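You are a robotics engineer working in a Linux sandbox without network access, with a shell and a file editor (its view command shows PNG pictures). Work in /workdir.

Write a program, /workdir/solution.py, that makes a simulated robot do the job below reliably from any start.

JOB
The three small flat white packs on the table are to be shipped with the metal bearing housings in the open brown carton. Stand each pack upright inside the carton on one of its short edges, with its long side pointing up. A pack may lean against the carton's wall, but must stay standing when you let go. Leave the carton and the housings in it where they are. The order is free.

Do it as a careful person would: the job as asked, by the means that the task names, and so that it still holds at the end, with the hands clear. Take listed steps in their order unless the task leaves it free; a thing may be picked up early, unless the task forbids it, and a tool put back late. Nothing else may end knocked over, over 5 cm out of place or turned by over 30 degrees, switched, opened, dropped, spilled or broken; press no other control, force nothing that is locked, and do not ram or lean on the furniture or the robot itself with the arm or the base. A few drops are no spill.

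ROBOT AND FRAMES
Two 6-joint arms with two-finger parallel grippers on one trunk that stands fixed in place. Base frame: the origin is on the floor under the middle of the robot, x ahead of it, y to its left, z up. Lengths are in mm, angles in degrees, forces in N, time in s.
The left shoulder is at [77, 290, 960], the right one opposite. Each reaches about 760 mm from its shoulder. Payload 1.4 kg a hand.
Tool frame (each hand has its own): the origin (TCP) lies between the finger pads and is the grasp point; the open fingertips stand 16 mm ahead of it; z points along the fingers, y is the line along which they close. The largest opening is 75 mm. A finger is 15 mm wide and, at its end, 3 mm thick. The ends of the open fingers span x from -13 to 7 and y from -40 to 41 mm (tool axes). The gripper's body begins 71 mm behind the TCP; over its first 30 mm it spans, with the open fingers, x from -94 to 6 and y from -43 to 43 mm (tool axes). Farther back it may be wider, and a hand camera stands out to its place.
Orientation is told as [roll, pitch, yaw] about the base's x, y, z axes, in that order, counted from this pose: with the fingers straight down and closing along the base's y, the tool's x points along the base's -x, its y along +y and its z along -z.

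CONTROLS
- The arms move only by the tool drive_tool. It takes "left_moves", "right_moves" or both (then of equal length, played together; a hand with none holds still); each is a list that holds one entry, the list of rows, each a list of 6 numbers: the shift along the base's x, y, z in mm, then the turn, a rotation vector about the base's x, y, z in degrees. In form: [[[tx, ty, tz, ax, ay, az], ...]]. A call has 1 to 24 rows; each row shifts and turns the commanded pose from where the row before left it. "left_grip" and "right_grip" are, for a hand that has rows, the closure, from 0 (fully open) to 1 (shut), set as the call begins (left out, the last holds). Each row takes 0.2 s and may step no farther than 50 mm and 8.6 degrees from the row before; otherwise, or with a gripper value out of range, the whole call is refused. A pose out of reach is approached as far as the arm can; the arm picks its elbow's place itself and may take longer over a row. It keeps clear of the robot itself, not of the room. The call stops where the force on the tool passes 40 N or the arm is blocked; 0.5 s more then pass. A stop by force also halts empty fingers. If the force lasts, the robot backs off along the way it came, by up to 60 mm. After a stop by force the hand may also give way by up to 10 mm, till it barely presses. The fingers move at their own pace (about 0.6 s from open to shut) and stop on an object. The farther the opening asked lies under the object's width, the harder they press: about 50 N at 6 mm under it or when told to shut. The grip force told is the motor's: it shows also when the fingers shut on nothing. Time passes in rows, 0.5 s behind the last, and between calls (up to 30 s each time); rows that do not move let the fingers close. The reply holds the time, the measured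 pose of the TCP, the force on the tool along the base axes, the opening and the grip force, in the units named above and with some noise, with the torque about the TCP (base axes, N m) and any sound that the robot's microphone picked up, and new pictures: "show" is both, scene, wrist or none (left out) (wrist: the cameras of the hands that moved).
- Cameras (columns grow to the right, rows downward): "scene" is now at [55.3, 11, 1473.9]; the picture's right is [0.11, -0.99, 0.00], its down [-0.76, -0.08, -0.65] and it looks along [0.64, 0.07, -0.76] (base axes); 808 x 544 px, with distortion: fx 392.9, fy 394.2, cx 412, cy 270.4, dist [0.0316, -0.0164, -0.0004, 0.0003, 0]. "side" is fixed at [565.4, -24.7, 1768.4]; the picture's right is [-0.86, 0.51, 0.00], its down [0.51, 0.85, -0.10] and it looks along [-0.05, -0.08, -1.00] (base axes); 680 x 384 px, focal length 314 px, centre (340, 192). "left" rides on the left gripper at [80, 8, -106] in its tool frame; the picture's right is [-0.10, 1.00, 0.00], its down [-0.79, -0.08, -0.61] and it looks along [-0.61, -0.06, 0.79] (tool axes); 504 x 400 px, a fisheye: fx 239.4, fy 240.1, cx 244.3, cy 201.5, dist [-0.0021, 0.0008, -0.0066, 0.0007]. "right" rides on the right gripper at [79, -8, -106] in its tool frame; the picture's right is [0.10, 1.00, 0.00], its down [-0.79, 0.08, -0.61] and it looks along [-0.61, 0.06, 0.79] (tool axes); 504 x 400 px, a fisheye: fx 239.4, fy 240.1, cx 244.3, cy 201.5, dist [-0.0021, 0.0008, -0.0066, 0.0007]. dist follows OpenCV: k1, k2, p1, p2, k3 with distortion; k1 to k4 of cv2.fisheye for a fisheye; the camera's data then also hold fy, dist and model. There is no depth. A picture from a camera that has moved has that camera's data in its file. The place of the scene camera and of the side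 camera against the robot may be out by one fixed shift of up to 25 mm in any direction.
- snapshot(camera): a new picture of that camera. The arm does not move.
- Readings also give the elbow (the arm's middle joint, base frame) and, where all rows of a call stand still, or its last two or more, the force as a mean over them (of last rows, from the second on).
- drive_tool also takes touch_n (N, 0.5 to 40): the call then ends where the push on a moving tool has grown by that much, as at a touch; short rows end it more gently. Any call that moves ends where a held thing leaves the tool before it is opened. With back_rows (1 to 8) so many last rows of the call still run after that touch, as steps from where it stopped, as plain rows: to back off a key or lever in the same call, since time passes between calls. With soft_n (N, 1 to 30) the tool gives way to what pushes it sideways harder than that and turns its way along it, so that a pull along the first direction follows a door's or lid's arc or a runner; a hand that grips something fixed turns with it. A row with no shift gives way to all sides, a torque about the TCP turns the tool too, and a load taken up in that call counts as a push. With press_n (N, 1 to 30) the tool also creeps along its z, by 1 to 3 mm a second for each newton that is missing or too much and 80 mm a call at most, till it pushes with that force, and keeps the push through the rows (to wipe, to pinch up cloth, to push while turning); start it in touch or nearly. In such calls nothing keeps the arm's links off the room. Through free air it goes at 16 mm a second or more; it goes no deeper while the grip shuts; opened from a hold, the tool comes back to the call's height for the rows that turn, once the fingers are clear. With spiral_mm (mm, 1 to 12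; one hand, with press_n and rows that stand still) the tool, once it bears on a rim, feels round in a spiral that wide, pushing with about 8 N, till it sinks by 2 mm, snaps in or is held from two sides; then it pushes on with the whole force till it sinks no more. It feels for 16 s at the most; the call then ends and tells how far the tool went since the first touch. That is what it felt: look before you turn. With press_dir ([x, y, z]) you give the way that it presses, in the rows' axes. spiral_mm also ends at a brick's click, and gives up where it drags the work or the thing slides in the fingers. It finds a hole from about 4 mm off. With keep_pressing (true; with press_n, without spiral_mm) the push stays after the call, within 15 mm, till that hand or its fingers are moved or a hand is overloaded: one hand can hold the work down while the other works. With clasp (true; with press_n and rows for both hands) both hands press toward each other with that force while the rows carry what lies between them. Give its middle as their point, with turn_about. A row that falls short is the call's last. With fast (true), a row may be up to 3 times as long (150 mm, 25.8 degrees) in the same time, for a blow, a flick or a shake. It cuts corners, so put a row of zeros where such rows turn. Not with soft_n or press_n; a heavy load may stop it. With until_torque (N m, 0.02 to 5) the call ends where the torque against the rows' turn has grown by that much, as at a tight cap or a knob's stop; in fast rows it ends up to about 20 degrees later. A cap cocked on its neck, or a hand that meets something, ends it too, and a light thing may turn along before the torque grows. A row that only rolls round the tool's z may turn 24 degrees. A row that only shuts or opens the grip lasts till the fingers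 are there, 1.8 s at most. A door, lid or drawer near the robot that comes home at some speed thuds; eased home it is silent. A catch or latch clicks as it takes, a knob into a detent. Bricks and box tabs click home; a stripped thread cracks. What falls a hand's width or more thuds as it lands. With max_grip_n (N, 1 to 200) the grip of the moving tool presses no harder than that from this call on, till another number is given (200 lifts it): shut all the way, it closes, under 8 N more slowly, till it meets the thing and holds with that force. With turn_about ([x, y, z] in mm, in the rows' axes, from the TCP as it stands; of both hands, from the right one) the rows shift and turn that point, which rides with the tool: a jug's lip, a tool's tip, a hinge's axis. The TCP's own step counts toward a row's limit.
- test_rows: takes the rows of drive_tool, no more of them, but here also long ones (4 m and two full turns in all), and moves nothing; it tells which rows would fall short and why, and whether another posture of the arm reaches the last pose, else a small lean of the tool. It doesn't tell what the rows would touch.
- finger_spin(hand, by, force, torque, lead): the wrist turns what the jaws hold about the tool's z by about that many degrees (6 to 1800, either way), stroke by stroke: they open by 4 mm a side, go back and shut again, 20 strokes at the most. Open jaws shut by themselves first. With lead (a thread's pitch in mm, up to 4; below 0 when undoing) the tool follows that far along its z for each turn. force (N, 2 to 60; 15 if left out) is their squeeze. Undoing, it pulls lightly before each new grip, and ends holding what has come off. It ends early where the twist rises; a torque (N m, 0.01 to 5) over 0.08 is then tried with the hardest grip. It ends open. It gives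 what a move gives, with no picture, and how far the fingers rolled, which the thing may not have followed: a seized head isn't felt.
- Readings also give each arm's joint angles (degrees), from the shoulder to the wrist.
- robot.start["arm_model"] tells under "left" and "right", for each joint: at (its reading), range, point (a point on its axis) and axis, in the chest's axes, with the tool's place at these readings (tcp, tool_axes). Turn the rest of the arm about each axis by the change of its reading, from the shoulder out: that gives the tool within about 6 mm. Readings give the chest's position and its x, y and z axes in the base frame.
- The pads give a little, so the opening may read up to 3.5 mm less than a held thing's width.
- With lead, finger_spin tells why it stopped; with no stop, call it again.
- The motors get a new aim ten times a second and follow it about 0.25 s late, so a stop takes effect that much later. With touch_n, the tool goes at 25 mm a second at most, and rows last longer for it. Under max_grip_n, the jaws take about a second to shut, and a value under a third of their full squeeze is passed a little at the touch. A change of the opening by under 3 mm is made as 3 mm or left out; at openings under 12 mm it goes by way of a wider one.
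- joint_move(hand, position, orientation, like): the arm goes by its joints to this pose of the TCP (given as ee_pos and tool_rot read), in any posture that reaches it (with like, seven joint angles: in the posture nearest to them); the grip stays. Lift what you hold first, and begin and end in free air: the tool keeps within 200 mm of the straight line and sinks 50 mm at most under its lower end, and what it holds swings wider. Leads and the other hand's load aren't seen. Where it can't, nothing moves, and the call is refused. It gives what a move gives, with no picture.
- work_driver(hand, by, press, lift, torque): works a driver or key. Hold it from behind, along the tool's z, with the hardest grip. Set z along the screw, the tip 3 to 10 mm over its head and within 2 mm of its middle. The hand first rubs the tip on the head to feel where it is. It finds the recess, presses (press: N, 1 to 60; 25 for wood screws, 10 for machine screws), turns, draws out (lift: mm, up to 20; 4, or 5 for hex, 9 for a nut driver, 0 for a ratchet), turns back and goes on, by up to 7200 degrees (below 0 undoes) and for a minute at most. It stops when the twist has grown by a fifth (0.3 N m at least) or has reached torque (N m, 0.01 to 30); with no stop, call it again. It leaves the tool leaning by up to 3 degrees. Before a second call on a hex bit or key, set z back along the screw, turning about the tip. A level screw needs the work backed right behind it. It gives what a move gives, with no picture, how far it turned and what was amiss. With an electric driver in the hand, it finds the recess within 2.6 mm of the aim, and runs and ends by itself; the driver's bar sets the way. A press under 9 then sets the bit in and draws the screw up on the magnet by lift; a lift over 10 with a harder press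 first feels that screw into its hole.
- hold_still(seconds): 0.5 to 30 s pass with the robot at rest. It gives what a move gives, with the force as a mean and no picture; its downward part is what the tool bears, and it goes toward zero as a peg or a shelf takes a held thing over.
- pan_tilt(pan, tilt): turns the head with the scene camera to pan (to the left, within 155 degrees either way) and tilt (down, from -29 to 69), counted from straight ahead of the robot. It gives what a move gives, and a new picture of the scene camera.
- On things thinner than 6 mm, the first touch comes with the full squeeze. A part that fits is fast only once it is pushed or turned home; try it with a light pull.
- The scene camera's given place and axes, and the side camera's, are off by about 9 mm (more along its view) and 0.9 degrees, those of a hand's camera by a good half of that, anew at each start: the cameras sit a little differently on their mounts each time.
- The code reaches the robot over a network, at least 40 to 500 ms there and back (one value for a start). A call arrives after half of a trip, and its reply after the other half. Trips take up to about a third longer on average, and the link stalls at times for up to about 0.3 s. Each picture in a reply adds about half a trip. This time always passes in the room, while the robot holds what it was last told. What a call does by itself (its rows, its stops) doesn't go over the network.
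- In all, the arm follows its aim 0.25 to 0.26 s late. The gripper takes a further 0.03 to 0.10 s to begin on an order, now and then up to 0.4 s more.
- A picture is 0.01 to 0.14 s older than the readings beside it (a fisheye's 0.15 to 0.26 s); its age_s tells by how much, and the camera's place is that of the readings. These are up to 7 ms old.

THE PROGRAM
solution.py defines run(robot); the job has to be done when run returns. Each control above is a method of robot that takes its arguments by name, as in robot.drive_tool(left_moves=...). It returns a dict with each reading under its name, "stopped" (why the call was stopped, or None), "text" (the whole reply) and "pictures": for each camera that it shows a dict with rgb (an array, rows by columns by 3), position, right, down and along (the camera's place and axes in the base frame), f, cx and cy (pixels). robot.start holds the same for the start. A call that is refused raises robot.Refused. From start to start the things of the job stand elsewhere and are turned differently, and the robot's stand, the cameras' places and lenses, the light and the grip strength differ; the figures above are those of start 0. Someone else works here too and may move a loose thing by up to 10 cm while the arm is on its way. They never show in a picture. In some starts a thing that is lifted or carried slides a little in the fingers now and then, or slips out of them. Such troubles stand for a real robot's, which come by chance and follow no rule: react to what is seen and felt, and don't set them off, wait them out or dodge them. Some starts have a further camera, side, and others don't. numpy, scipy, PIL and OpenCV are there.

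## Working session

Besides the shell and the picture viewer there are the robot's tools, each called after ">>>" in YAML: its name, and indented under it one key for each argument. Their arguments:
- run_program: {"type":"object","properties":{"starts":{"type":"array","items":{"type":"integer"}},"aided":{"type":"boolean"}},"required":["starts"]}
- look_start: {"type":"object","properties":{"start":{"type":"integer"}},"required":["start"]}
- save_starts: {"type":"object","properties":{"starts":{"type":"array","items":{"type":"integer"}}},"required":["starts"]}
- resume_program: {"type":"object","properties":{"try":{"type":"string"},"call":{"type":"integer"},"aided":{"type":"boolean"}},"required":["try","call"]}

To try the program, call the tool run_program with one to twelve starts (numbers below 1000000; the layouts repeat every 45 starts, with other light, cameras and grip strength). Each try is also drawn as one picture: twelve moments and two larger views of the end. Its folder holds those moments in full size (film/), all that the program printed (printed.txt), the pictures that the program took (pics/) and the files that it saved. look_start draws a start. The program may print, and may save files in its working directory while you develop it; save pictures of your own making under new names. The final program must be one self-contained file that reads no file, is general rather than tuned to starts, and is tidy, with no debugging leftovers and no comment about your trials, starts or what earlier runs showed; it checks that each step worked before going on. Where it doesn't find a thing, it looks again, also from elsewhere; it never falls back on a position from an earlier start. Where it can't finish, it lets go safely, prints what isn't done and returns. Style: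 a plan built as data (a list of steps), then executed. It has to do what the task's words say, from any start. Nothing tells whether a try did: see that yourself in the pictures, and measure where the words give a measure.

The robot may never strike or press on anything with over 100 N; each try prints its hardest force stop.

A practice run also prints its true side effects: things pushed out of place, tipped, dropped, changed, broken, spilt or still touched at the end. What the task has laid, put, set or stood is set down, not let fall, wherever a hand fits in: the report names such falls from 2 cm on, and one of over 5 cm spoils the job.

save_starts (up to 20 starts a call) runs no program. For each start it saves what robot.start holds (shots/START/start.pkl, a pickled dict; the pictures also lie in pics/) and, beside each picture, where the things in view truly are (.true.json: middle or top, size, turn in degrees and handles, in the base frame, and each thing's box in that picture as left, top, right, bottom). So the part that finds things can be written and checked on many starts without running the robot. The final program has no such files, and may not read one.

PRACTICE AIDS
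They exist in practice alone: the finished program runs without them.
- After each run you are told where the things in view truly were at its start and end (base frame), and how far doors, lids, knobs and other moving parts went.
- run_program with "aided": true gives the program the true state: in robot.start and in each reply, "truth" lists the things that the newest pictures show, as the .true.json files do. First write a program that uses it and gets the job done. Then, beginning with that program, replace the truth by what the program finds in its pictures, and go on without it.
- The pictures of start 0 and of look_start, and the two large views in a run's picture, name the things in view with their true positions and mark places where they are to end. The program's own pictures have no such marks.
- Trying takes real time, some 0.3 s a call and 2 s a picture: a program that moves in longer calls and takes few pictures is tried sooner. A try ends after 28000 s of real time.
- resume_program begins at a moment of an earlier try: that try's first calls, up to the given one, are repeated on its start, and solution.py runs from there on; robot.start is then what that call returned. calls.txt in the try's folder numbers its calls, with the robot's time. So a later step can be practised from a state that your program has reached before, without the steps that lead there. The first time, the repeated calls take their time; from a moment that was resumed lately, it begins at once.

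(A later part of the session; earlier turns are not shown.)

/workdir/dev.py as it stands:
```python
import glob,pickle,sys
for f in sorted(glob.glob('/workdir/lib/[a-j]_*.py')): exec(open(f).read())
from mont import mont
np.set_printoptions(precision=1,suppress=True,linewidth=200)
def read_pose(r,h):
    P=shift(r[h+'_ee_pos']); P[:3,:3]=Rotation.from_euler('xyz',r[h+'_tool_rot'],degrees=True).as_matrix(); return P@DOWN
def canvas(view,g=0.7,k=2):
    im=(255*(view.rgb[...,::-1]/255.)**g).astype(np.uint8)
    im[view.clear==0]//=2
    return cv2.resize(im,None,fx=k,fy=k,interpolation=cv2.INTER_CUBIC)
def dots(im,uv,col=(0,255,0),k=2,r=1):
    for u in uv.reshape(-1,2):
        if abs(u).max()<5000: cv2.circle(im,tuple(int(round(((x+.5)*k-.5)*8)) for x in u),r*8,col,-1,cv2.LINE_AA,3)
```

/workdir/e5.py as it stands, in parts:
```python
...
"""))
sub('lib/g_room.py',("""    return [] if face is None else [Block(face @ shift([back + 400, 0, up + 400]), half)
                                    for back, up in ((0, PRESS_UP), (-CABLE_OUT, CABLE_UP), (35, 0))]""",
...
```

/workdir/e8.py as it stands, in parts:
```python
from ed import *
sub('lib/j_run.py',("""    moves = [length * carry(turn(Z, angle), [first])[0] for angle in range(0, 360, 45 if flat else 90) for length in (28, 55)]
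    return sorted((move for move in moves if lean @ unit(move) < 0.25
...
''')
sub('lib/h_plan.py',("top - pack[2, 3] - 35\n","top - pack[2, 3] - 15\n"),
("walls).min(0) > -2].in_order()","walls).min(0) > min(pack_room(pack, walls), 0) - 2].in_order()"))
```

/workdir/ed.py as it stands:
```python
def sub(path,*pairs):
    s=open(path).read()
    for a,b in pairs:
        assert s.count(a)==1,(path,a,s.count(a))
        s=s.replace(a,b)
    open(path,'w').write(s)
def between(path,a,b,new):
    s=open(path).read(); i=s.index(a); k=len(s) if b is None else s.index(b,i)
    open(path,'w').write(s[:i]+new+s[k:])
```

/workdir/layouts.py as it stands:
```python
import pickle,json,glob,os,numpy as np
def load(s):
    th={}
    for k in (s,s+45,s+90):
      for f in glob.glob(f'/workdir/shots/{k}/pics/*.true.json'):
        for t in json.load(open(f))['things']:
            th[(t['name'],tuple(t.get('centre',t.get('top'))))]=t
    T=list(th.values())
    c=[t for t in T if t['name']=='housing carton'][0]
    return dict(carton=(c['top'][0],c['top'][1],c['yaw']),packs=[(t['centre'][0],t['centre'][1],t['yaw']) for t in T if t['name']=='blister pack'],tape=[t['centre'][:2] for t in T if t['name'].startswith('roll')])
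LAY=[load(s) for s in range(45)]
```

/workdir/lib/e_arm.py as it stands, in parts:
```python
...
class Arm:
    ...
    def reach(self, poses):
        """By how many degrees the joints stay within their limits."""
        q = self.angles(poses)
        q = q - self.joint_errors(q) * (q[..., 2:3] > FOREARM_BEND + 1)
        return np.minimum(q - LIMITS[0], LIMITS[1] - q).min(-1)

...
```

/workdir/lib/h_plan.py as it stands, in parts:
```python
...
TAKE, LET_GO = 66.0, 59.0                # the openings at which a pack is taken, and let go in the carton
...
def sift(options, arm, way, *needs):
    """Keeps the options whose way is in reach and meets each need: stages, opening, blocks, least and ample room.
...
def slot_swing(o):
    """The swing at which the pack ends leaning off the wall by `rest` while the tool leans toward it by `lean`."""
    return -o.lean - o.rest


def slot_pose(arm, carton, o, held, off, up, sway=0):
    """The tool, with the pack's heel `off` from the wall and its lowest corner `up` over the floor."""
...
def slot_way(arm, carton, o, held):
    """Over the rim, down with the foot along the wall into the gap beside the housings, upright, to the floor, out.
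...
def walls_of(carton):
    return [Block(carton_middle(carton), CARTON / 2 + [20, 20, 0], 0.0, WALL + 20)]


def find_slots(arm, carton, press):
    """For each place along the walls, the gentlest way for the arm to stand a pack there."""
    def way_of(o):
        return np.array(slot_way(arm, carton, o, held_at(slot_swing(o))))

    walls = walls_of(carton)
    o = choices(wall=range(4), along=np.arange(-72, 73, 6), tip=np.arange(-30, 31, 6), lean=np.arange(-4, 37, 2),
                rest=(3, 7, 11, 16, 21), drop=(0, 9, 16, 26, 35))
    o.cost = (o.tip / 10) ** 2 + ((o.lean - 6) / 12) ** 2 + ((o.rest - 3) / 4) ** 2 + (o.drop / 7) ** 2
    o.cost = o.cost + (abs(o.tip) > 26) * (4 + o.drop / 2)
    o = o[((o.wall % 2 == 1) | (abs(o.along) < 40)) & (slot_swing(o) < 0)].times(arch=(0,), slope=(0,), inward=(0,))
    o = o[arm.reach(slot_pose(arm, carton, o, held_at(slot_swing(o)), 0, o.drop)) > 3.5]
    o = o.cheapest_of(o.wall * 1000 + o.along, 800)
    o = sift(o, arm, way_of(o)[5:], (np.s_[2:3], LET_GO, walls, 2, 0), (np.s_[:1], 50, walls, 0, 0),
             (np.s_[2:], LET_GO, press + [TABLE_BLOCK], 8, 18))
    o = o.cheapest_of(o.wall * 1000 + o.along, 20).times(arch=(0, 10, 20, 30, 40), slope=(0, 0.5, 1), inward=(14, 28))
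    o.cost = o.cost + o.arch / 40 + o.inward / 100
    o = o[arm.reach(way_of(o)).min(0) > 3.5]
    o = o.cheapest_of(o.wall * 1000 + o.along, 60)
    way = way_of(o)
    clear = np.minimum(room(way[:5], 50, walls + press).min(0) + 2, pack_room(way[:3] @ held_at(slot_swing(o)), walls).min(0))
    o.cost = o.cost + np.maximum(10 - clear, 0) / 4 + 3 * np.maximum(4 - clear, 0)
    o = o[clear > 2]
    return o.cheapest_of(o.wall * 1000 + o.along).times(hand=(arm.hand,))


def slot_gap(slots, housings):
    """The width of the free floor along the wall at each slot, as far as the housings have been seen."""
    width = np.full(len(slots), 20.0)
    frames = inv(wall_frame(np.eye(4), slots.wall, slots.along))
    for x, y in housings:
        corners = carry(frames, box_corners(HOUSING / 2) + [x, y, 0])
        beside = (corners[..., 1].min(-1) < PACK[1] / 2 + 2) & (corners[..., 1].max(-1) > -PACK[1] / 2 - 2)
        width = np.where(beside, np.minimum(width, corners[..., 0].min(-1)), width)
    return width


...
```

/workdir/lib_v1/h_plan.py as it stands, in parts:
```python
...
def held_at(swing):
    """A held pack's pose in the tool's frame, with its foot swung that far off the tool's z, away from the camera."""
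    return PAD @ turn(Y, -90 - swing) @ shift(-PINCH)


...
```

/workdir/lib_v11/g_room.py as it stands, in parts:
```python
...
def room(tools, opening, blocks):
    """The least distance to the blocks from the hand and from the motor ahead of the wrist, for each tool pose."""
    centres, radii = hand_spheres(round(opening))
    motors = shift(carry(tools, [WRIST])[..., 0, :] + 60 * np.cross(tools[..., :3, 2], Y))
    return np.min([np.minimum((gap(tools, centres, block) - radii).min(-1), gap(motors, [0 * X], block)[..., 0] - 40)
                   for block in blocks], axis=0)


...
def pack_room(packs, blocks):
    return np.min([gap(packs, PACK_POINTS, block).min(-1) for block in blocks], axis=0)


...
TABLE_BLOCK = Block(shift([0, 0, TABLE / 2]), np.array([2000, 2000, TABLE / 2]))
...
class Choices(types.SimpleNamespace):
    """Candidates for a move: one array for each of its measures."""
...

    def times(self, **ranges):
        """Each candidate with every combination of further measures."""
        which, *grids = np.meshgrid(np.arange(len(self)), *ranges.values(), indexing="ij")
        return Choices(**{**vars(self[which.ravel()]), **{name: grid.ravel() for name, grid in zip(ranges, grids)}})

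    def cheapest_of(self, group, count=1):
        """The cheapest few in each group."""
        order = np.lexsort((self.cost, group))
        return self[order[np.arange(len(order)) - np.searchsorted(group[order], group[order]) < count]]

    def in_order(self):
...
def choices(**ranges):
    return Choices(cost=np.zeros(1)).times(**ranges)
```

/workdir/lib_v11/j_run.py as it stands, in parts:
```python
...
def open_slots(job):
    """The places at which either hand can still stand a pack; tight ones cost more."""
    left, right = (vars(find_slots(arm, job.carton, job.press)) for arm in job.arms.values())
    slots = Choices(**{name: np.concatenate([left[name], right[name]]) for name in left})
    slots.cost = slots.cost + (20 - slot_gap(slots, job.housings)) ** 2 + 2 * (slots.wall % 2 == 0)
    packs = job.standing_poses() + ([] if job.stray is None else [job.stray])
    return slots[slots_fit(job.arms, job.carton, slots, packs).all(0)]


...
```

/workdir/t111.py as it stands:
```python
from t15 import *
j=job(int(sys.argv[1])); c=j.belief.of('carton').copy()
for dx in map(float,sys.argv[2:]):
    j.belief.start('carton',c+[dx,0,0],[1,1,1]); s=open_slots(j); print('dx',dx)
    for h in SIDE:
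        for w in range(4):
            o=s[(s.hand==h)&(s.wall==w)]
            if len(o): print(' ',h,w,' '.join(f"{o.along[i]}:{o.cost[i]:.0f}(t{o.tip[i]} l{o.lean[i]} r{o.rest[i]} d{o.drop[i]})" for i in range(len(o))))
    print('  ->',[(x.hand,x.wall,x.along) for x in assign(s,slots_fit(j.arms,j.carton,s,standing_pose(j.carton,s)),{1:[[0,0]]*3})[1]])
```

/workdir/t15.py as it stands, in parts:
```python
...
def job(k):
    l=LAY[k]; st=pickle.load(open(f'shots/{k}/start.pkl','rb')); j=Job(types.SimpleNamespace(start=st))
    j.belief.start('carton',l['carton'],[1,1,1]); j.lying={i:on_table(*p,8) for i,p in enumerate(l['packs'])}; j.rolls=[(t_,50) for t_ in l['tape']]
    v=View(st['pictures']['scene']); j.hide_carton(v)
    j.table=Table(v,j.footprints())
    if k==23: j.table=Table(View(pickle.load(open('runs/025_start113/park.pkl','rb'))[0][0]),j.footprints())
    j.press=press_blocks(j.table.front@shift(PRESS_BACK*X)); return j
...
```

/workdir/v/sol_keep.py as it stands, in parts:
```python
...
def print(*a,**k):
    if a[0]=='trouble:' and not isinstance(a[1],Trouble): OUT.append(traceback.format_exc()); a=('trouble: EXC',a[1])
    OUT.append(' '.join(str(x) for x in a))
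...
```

```bash
cd /workdir && cat > t112.py <<'E'
import dev,sys,time
src=open('lib/h_plan.py').read(); src=src[src.index('def find_slots'):src.index('def slot_gap')]
for a,b in eval(sys.argv[1]): assert a in src,a; src=src.replace(a,b)
exec(src,dev.__dict__); sys.argv=sys.argv[1:]; t=time.time()
exec(open('t111.py').read()); print(time.time()-t)
E
OMP_NUM_THREADS=1 python t112.py "[(', 800)',', 3000)'),(', 20).times',', 100).times'),(', 60)',', 600)')]" 6 5 10 | sed 's/np.int64//g; s/np.str_//g'
```

```text
dx 5.0
  left 2 18:41(t24 l18 r11 d35) 24:49(t24 l22 r16 d35) 30:65(t30 l6 r3 d35) 36:60(t30 l10 r7 d35)
  left 3 -42:71(t-30 l22 r21 d26) -36:68(t-30 l22 r21 d26) -30:67(t-30 l22 r21 d26) -24:56(t-12 l32 r21 d35) -18:48(t-12 l30 r16 d35) -12:45(t-12 l30 r16 d35) -6:43(t-12 l30 r16 d35) 0:43(t-12 l30 r16 d35) 6:43(t-12 l30 r16 d35) 12:41(t-12 l28 r21 d26) 18:40(t-12 l28 r21 d26) 24:35(t-18 l22 r16 d26) 30:36(t-6 l28 r11 d35) 36:33(t-12 l24 r16 d26) 42:34(t-6 l28 r11 d35) 48:32(t-6 l26 r16 d26) 54:34(t-6 l26 r11 d35) 60:35(t0 l30 r11 d35) 66:43(t6 l32 r16 d35) 72:42(t6 l32 r16 d35)
  right 3 -60:44(t0 l34 r16 d35) -54:47(t0 l34 r16 d35) -48:43(t6 l34 r16 d35) -42:43(t6 l34 r16 d35) -36:44(t6 l34 r16 d35) -30:46(t6 l34 r16 d35) -24:49(t6 l34 r16 d35) -18:57(t6 l36 r21 d35)
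  -> [(('left'), (2), (18)), (('left'), (3), (48)), (('right'), (3), (-48))]
dx 10.0
  left 2 36:64(t30 l14 r11 d35)
  left 3 -30:71(t-30 l22 r21 d26) -24:69(t-30 l22 r21 d26) -18:58(t-12 l32 r21 d35) -12:55(t-12 l32 r21 d35) -6:46(t-12 l30 r16 d35) 0:44(t-12 l30 r16 d35) 6:43(t-12 l30 r16 d35) 12:43(t-12 l30 r16 d35) 18:43(t-12 l28 r21 d26) 24:41(t-12 l28 r21 d26) 30:40(t-12 l28 r21 d26) 36:37(t-6 l28 r11 d35) 42:35(t-6 l28 r11 d35) 48:35(t-6 l28 r11 d35) 54:34(t-6 l28 r11 d35) 60:35(t0 l30 r11 d35) 66:43(t6 l34 r16 d35) 72:44(t6 l32 r16 d35)
  right 3 -60:49(t0 l34 r16 d35) -54:57(t0 l36 r21 d35) -48:44(t6 l34 r16 d35) -42:45(t6 l34 r16 d35) -36:47(t6 l34 r16 d35) -30:56(t6 l36 r21 d35) -24:59(t6 l36 r21 d35)
  -> [(('left'), (3), (0)), (('left'), (3), (60)), (('right'), (3), (-60))]
11.590993404388428
```

```bash
cd /workdir && for v in "[(', 60)',', 600)')]" "[(', 20).times',', 100).times'),(', 60)',', 600)')]" "[(', 800)',', 3000)')]"; do echo $v; OMP_NUM_THREADS=1 python t112.py "$v" 6 10 | sed 's/np.int64//g; s/np.str_//g; s/([^)]*)//g' | cut -c1-200; done
```

```text
[(', 60)',', 600)')]
dx 10.0
  left 2 36:64
  left 3 -30:71 -24:69 -18:58 -12:55 -6:46 0:44 6:43 12:43
  right 3 -60:49 -54:57 -48:44 -42:45 -36:47 -30:56 -24:59
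  -> [, , ), , , ), , , )]
4.791137456893921
[(', 20).times',', 100).times'),(', 60)',', 600)')]
dx 10.0
  left 2 36:64
  left 3 -30:71 -24:69 -18:58 -12:55 -6:46 0:44 6:43 12:43
  right 3 -60:49 -54:57 -48:44 -42:45 -36:47 -30:56 -24:59
  -> [, , ), , , ), , , )]
4.8608808517456055
[(', 800)',', 3000)')]
dx 10.0
  left 2 36:64
  left 3 -30:71 -24:69 -18:58 -12:55 -6:46 0:44 6:43 12:43 18:43 24:41 30:40 36:37 42:35 48:35 54:34 60:35 66:43 72:44
  right 3 -60:49 -54:57 -48:44 -42:45 -36:47 -30:56 -24:59
  -> [, , ), , , ), , , )]
5.145134210586548
```

```bash
cd /workdir && python - <<'E'
from ed import *
between('lib/h_plan.py','def find_slots(arm, carton, press):','def slot_gap','''def place_number(slots):
    return slots.wall * 1000 + slots.along


def passable_slots(arm, carton, press, o):
    """For each place, the cheapest of the candidates that leaves room for the hand and has a way in."""
    def way_of(o):
        return np.array(slot_way(arm, carton, o, held_at(slot_swing(o))))

    walls = walls_of(carton)
    o = sift(o, arm, way_of(o)[5:], (np.s_[2:3], LET_GO, walls, 2, 0), (np.s_[:1], 50, walls, 0, 0),
             (np.s_[2:], LET_GO, press + [TABLE_BLOCK], 8, 18))
    o = o.cheapest_of(place_number(o), 20).times(arch=(0, 10, 20, 30, 40), slope=(0, 0.5, 1), inward=(14, 28))
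    o.cost = o.cost + o.arch / 40 + o.inward / 100
    o = o[arm.reach(way_of(o)).min(0) > 3.5]
    o = o.cheapest_of(place_number(o), 60)
    way = way_of(o)
    clear = np.minimum(room(way[:5], 50, walls + press).min(0) + 2,
                       pack_room(way[:3] @ held_at(slot_swing(o)), walls).min(0))
    o.cost = o.cost + np.maximum(10 - clear, 0) / 4 + 3 * np.maximum(4 - clear, 0)
    o = o[clear > 2]
    return o.cheapest_of(place_number(o)).times(hand=(arm.hand,))


def find_slots(arm, carton, press):
    """For each place along the walls, the gentlest way for the arm to stand a pack there."""
    o = choices(wall=range(4), along=np.arange(-72, 73, 6), tip=np.arange(-30, 31, 6), lean=np.arange(-4, 37, 2),
                rest=(3, 7, 11, 16, 21), drop=(0, 9, 16, 26, 35))
    o.cost = (o.tip / 10) ** 2 + ((o.lean - 6) / 12) ** 2 + ((o.rest - 3) / 4) ** 2 + (o.drop / 7) ** 2
    o.cost = o.cost + (abs(o.tip) > 26) * (4 + o.drop / 2)
    o = o[((o.wall % 2 == 1) | (abs(o.along) < 40)) & (slot_swing(o) < 0)].times(arch=(0,), slope=(0,), inward=(0,))
    o = o[arm.reach(slot_pose(arm, carton, o, held_at(slot_swing(o)), 0, o.drop)) > 3.5]
    rank = o.rank(place_number(o))
    found = passable_slots(arm, carton, press, o[rank < 600])
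    for batch in (1, 2, 3):
        further = o[(rank // 600 == batch) & ~np.isin(place_number(o), place_number(found))]
        found = found + passable_slots(arm, carton, press, further)
    return found


''')
sub('lib/g_room.py',
('''    def cheapest_of(self, group, count=1):
        """The cheapest few in each group."""
        order = np.lexsort((self.cost, group))
        return self[order[np.arange(len(order)) - np.searchsorted(group[order], group[order]) < count]]
''','''    def rank(self, group):
        """How many in its group come before each candidate, by cost."""
        order = np.lexsort((self.cost, group))
        return (np.arange(len(order)) - np.searchsorted(group[order], group[order]))[np.argsort(order)]

    def cheapest_of(self, group, count=1):
        return self[self.rank(group) < count]
'''),
('''    def times(self, **ranges):''','''    def __add__(self, other):
        return Choices(**{name: np.concatenate([values, vars(other)[name]]) for name, values in vars(self).items()})

    def times(self, **ranges):'''))
sub('lib/j_run.py',
("""    left, right = (vars(find_slots(arm, job.carton, job.press)) for arm in job.arms.values())
    slots = Choices(**{name: np.concatenate([left[name], right[name]]) for name in left})
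""","""    slots = find_slots(job.arms["left"], job.carton, job.press) + find_slots(job.arms["right"], job.carton, job.press)
"""))
E
./mk.sh; OMP_NUM_THREADS=1 python t111.py 6 0 10 | sed 's/np.int64//g; s/np.str_//g; s/([^)]*)//g' | cut -c1-220;  (OMP_NUM_THREADS=1 /usr/bin/time -f %MKB python t15.py 23 40 41 0 > /tmp/a.txt 2>&1 & OMP_NUM_THREADS=1 python t15.py 6 7 13 31 > /tmp/b.txt; wait); cat /tmp/a.txt /tmp/b.txt
```

```text
2426 solution.py
dx 0.0
  left 2 18:37 24:42 30:47 36:59
  left 3 -54:71 -48:68 -42:67 -36:58 -30:55 -24:46 -18:44 -12:43 -6:43 0:40 6:37 12:35 18:33 24:32 30:31 36:30 42:30 48:29 54:30 60:34 66:42 72:40
  right 0 -36:85
  right 3 -66:57 -60:43 -54:44 -48:42 -42:43 -36:43 -30:43 -24:45 -18:47 -12:56 -6:60
  -> [, , ), , , ), , , )]
dx 10.0
  left 2 36:64
  left 3 -30:71 -24:69 -18:58 -12:55 -6:46 0:44 6:43 12:43 18:43 24:41 30:40 36:37 42:35 48:35 54:34 60:35 66:43 72:44
  right 3 -24:59 -60:49 -54:57 -48:44 -42:45 -36:47 -30:56
  -> [, , ), , , ), , , )]
bash: line 365: /usr/bin/time: No such file or directory
6 18s  Gr44 P9 .L42r16d35 | Gl44 ..P9 .L29r16d26 | Gl44 ..P9 .L37r7d35t24 | 2s
7 20s  Gl44 .P3 .L14r11d16 | Dl40 Gl44 ..P4 .L6t-24 | Dr120 .Gl44 ..P4 .L6t24 | 3s
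13 19s  Gl44 .P7 .L16r7d9t24 | Dl60 Gl44 ..P7 .L29r16d16t-24 | Gl32 ..P14 .L21r16d16 | 3s
31 15s  Gr44 ..P5 .L8t24 | Dl140 .Gr44 ..P5 .L19r11d16 | Dl300 .Gr44 .P6 .L11d9t-24 | 3s
```

```bash
cd /workdir && ls && wc -l lib/* && cat mk.sh && ls runs | tail -15
```

```text
dev.py
e1.py
e2.py
e3.py
e4.py
e5.py
e6.py
e7.py
e8.py
e9.py
ed.py
exp
feas.py
first.pkl
g1.py
g2.py
g3.py
gam.py
kin0.py
layouts.py
lg.sh
lib
lib_v1
lib_v10
lib_v11
lib_v2
lib_v3
lib_v4
lib_v5
lib_v6
lib_v7
lib_v8
lib_v9
mk.sh
mont.py
pics
runs
sg.sh
shots
showlog.py
sl.py
solution.py
src
st.sh
start0
summ.py
summ.txt
summ2.py
t1.py
t10.py
t100.py
t101.py
t102.py
t103.py
t104.py
t105.py
t106.py
t107.py
t108.py
t108b.py
t109.py
t11.py
t110.py
t111.py
t112.py
t12.py
t13.py
t14.py
t15.py
t16.py
t17.py
t18.py
t19.py
t2.py
t20.py
t21.py
t22.py
t23.py
t24.py
t25.py
t26.py
t27.py
t28.py
t29.py
t3.py
t30.py
t31.py
t32.py
t33.py
t34.py
t35.py
t36.py
t37.py
t38.py
t39.py
t4.py
t40.py
t41.py
t42.py
t43.py
t44.py
t45.py
t46.py
t47.py
t48.py
t49.py
t4b.py
t5.py
t50.py
t51.py
t52.py
t53.py
t54.py
t55.py
t56.py
t57.py
t58.py
t59.py
t6.py
t60.py
t61.py
t62.py
t63.py
t64.py
t65.py
t66.py
t67.py
t68.py
t69.py
t7.py
t70.py
t71.py
t72.py
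t73.py
t74.py
t75.py
t76.py
t77.py
t78.py
t79.py
t8.py
t80.py
t81.py
t82.py
t83.py
t84.py
t85.py
t86.py
t87.py
t88.py
t89.py
t9.py
t90.py
t91.py
t92.py
t93.py
t94.py
t95.py
t96.py
t97.py
t98.py
t99.py
t_card.py
t_ik.py
tips.pkl
v
   157 lib/a_geom.py
   159 lib/b_cam.py
   196 lib/c_find.py
    54 lib/d_belief.py
   205 lib/e_arm.py
   206 lib/f_see.py
   103 lib/g_room.py
   114 lib/g_stray.py
   384 lib/h_plan.py
   555 lib/i_job.py
   174 lib/j_run.py
  2307 total
#!/bin/bash
cd /workdir; if [ "$1" = final ]; then cat lib/[a-j]_*.py > solution.py; else cat lib/[a-j]_*.py exp/k2.py > solution.py; fi; python -c "import ast;ast.parse(open('solution.py').read())"; wc -l solution.py
055_start261
055_start262
055_start263
056_start231
056_start232
056_start238
056_start256
056_start265
056_start266
056_start267
056_start268
056_start269
056_start276
056_start283
056_start293
```

```bash
cd /workdir && cat t15.py && (time OMP_NUM_THREADS=1 python3 t15.py 23 40 41 0) 2>&1 | tail -40
```

```text
from dev import *
from layouts import LAY
import time
def job(k):
    l=LAY[k]; st=pickle.load(open(f'shots/{k}/start.pkl','rb')); j=Job(types.SimpleNamespace(start=st))
    j.belief.start('carton',l['carton'],[1,1,1]); j.lying={i:on_table(*p,8) for i,p in enumerate(l['packs'])}; j.rolls=[(t_,50) for t_ in l['tape']]
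    v=View(st['pictures']['scene']); j.hide_carton(v)
    j.table=Table(v,j.footprints())
    if k==23: j.table=Table(View(pickle.load(open('runs/025_start113/park.pkl','rb'))[0][0]),j.footprints())
    j.press=press_blocks(j.table.front@shift(PRESS_BACK*X)); return j
def go(j,arm,a,b,held):
    arm.held=held; arm.opening=75 if held is None else 50; arm.read=a
    try: w=plan_travel(arm,b,j.blocks()+[TABLE_BLOCK],j.table); return '.'*(len(w)-1)
    except Trouble: return '!!!'
    finally: arm.held=None
if __name__=='__main__':
  for k in map(int,sys.argv[1:]):
    j=job(k); t=time.time()
    try: P=plan_packing(j)
    except Trouble as e: print(k,e); continue
    s=f'{k} {time.time()-t:.0f}s '; t=time.time()
    for st in P:
      try:
        n=st.action.__name__; a=st.arguments
        if n=='drag':
            d=plan_drag(a[0],j.pressers(a[0]),j.lying[a[1]],j.blocks(a[1]),j.table); s+=f' D{d.arm.hand[0]}{np.linalg.norm(d.path[-1]):.0f}'+'s'*int(d.press.spot>0)+'~'*int(d.grip.swerve!=0); j.lying[a[1]]=shift(d.path[-1])@j.lying[a[1]]
        if n=='grip':
            g=plan_grip(a[0],j.lying[a[1]],j.blocks(a[1])); w=grip_way(j.lying[a[1]],g); s+=' '+go(j,a[0],HOME[a[0].hand],w[0],None)+f'G{a[0].hand[0]}{g.tilt}'; b=90-g.tilt; del j.lying[a[1]]; at=shift(30*Z)@w[-1]
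        if n=='lay_down':
            a[0].held=held_at(b); h=plan_handover(a[0],a[1],j.blocks(),j.table); a[0].held=None; s+=f' H{place(h.pack)[:2]}'; j.lying[a[2]]=h.pack
        if n=='pivot':
            pv=plan_pivot(a[0],j.carton,held_at(b),a[1]-4,j.beside_carton(),j.table); w=pivot_way(j.carton,held_at(b),a[1]-4,pv); s+=' '+go(j,a[0],at,w[0],held_at(b))+f'P{round(pv.cost)}'; at=w[-1]; b=a[1]-2
        if n=='lower': s+=' '+go(j,a[0],at,slot_way(a[0],j.carton,a[1],held_at(b))[0],held_at(b))+f'L{a[1].cost:.0f}'+(f'r{a[1].rest}' if a[1].rest>3 else '')+(f'd{a[1].drop}' if a[1].drop else '')+(f't{a[1].tip}' if abs(a[1].tip)>12 else '')+' |'
      except AttributeError as e: s+=f' NO-{n}'; break
    print(s,f'{time.time()-t:.0f}s',flush=True)
23 26s  Dr100 .Gr44 ..P1 .L2 | Dr120 .Gr44 ..P1 .L2 | Dr200s .Gr48 ..P1 .L1 | 6s
40 16s  Gr44 .P4 .L9r7d9t24 | .Gr44 ..P4 .L6r7d9 | Dl180 .Gr44 ..P4 .L6r7 | 3s
41 22s  Gr44 P3 .L1 | Gl44 .P4 .L0 | Dl60 Gl44 P4 .L1 | 2s
0 16s  Gr44 ..P7 .L17r11d9t24 | Dl180 .Gr44 ..P7 .L26r16t-30 | Dl260 ..Gr44 P7 .L25r11d26 | 4s

real	1m41.567s
user	1m34.585s
sys	0m7.781s
```

```bash
cd /workdir && ./mk.sh && cp -r lib lib_v12
```

```text
2426 solution.py
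```

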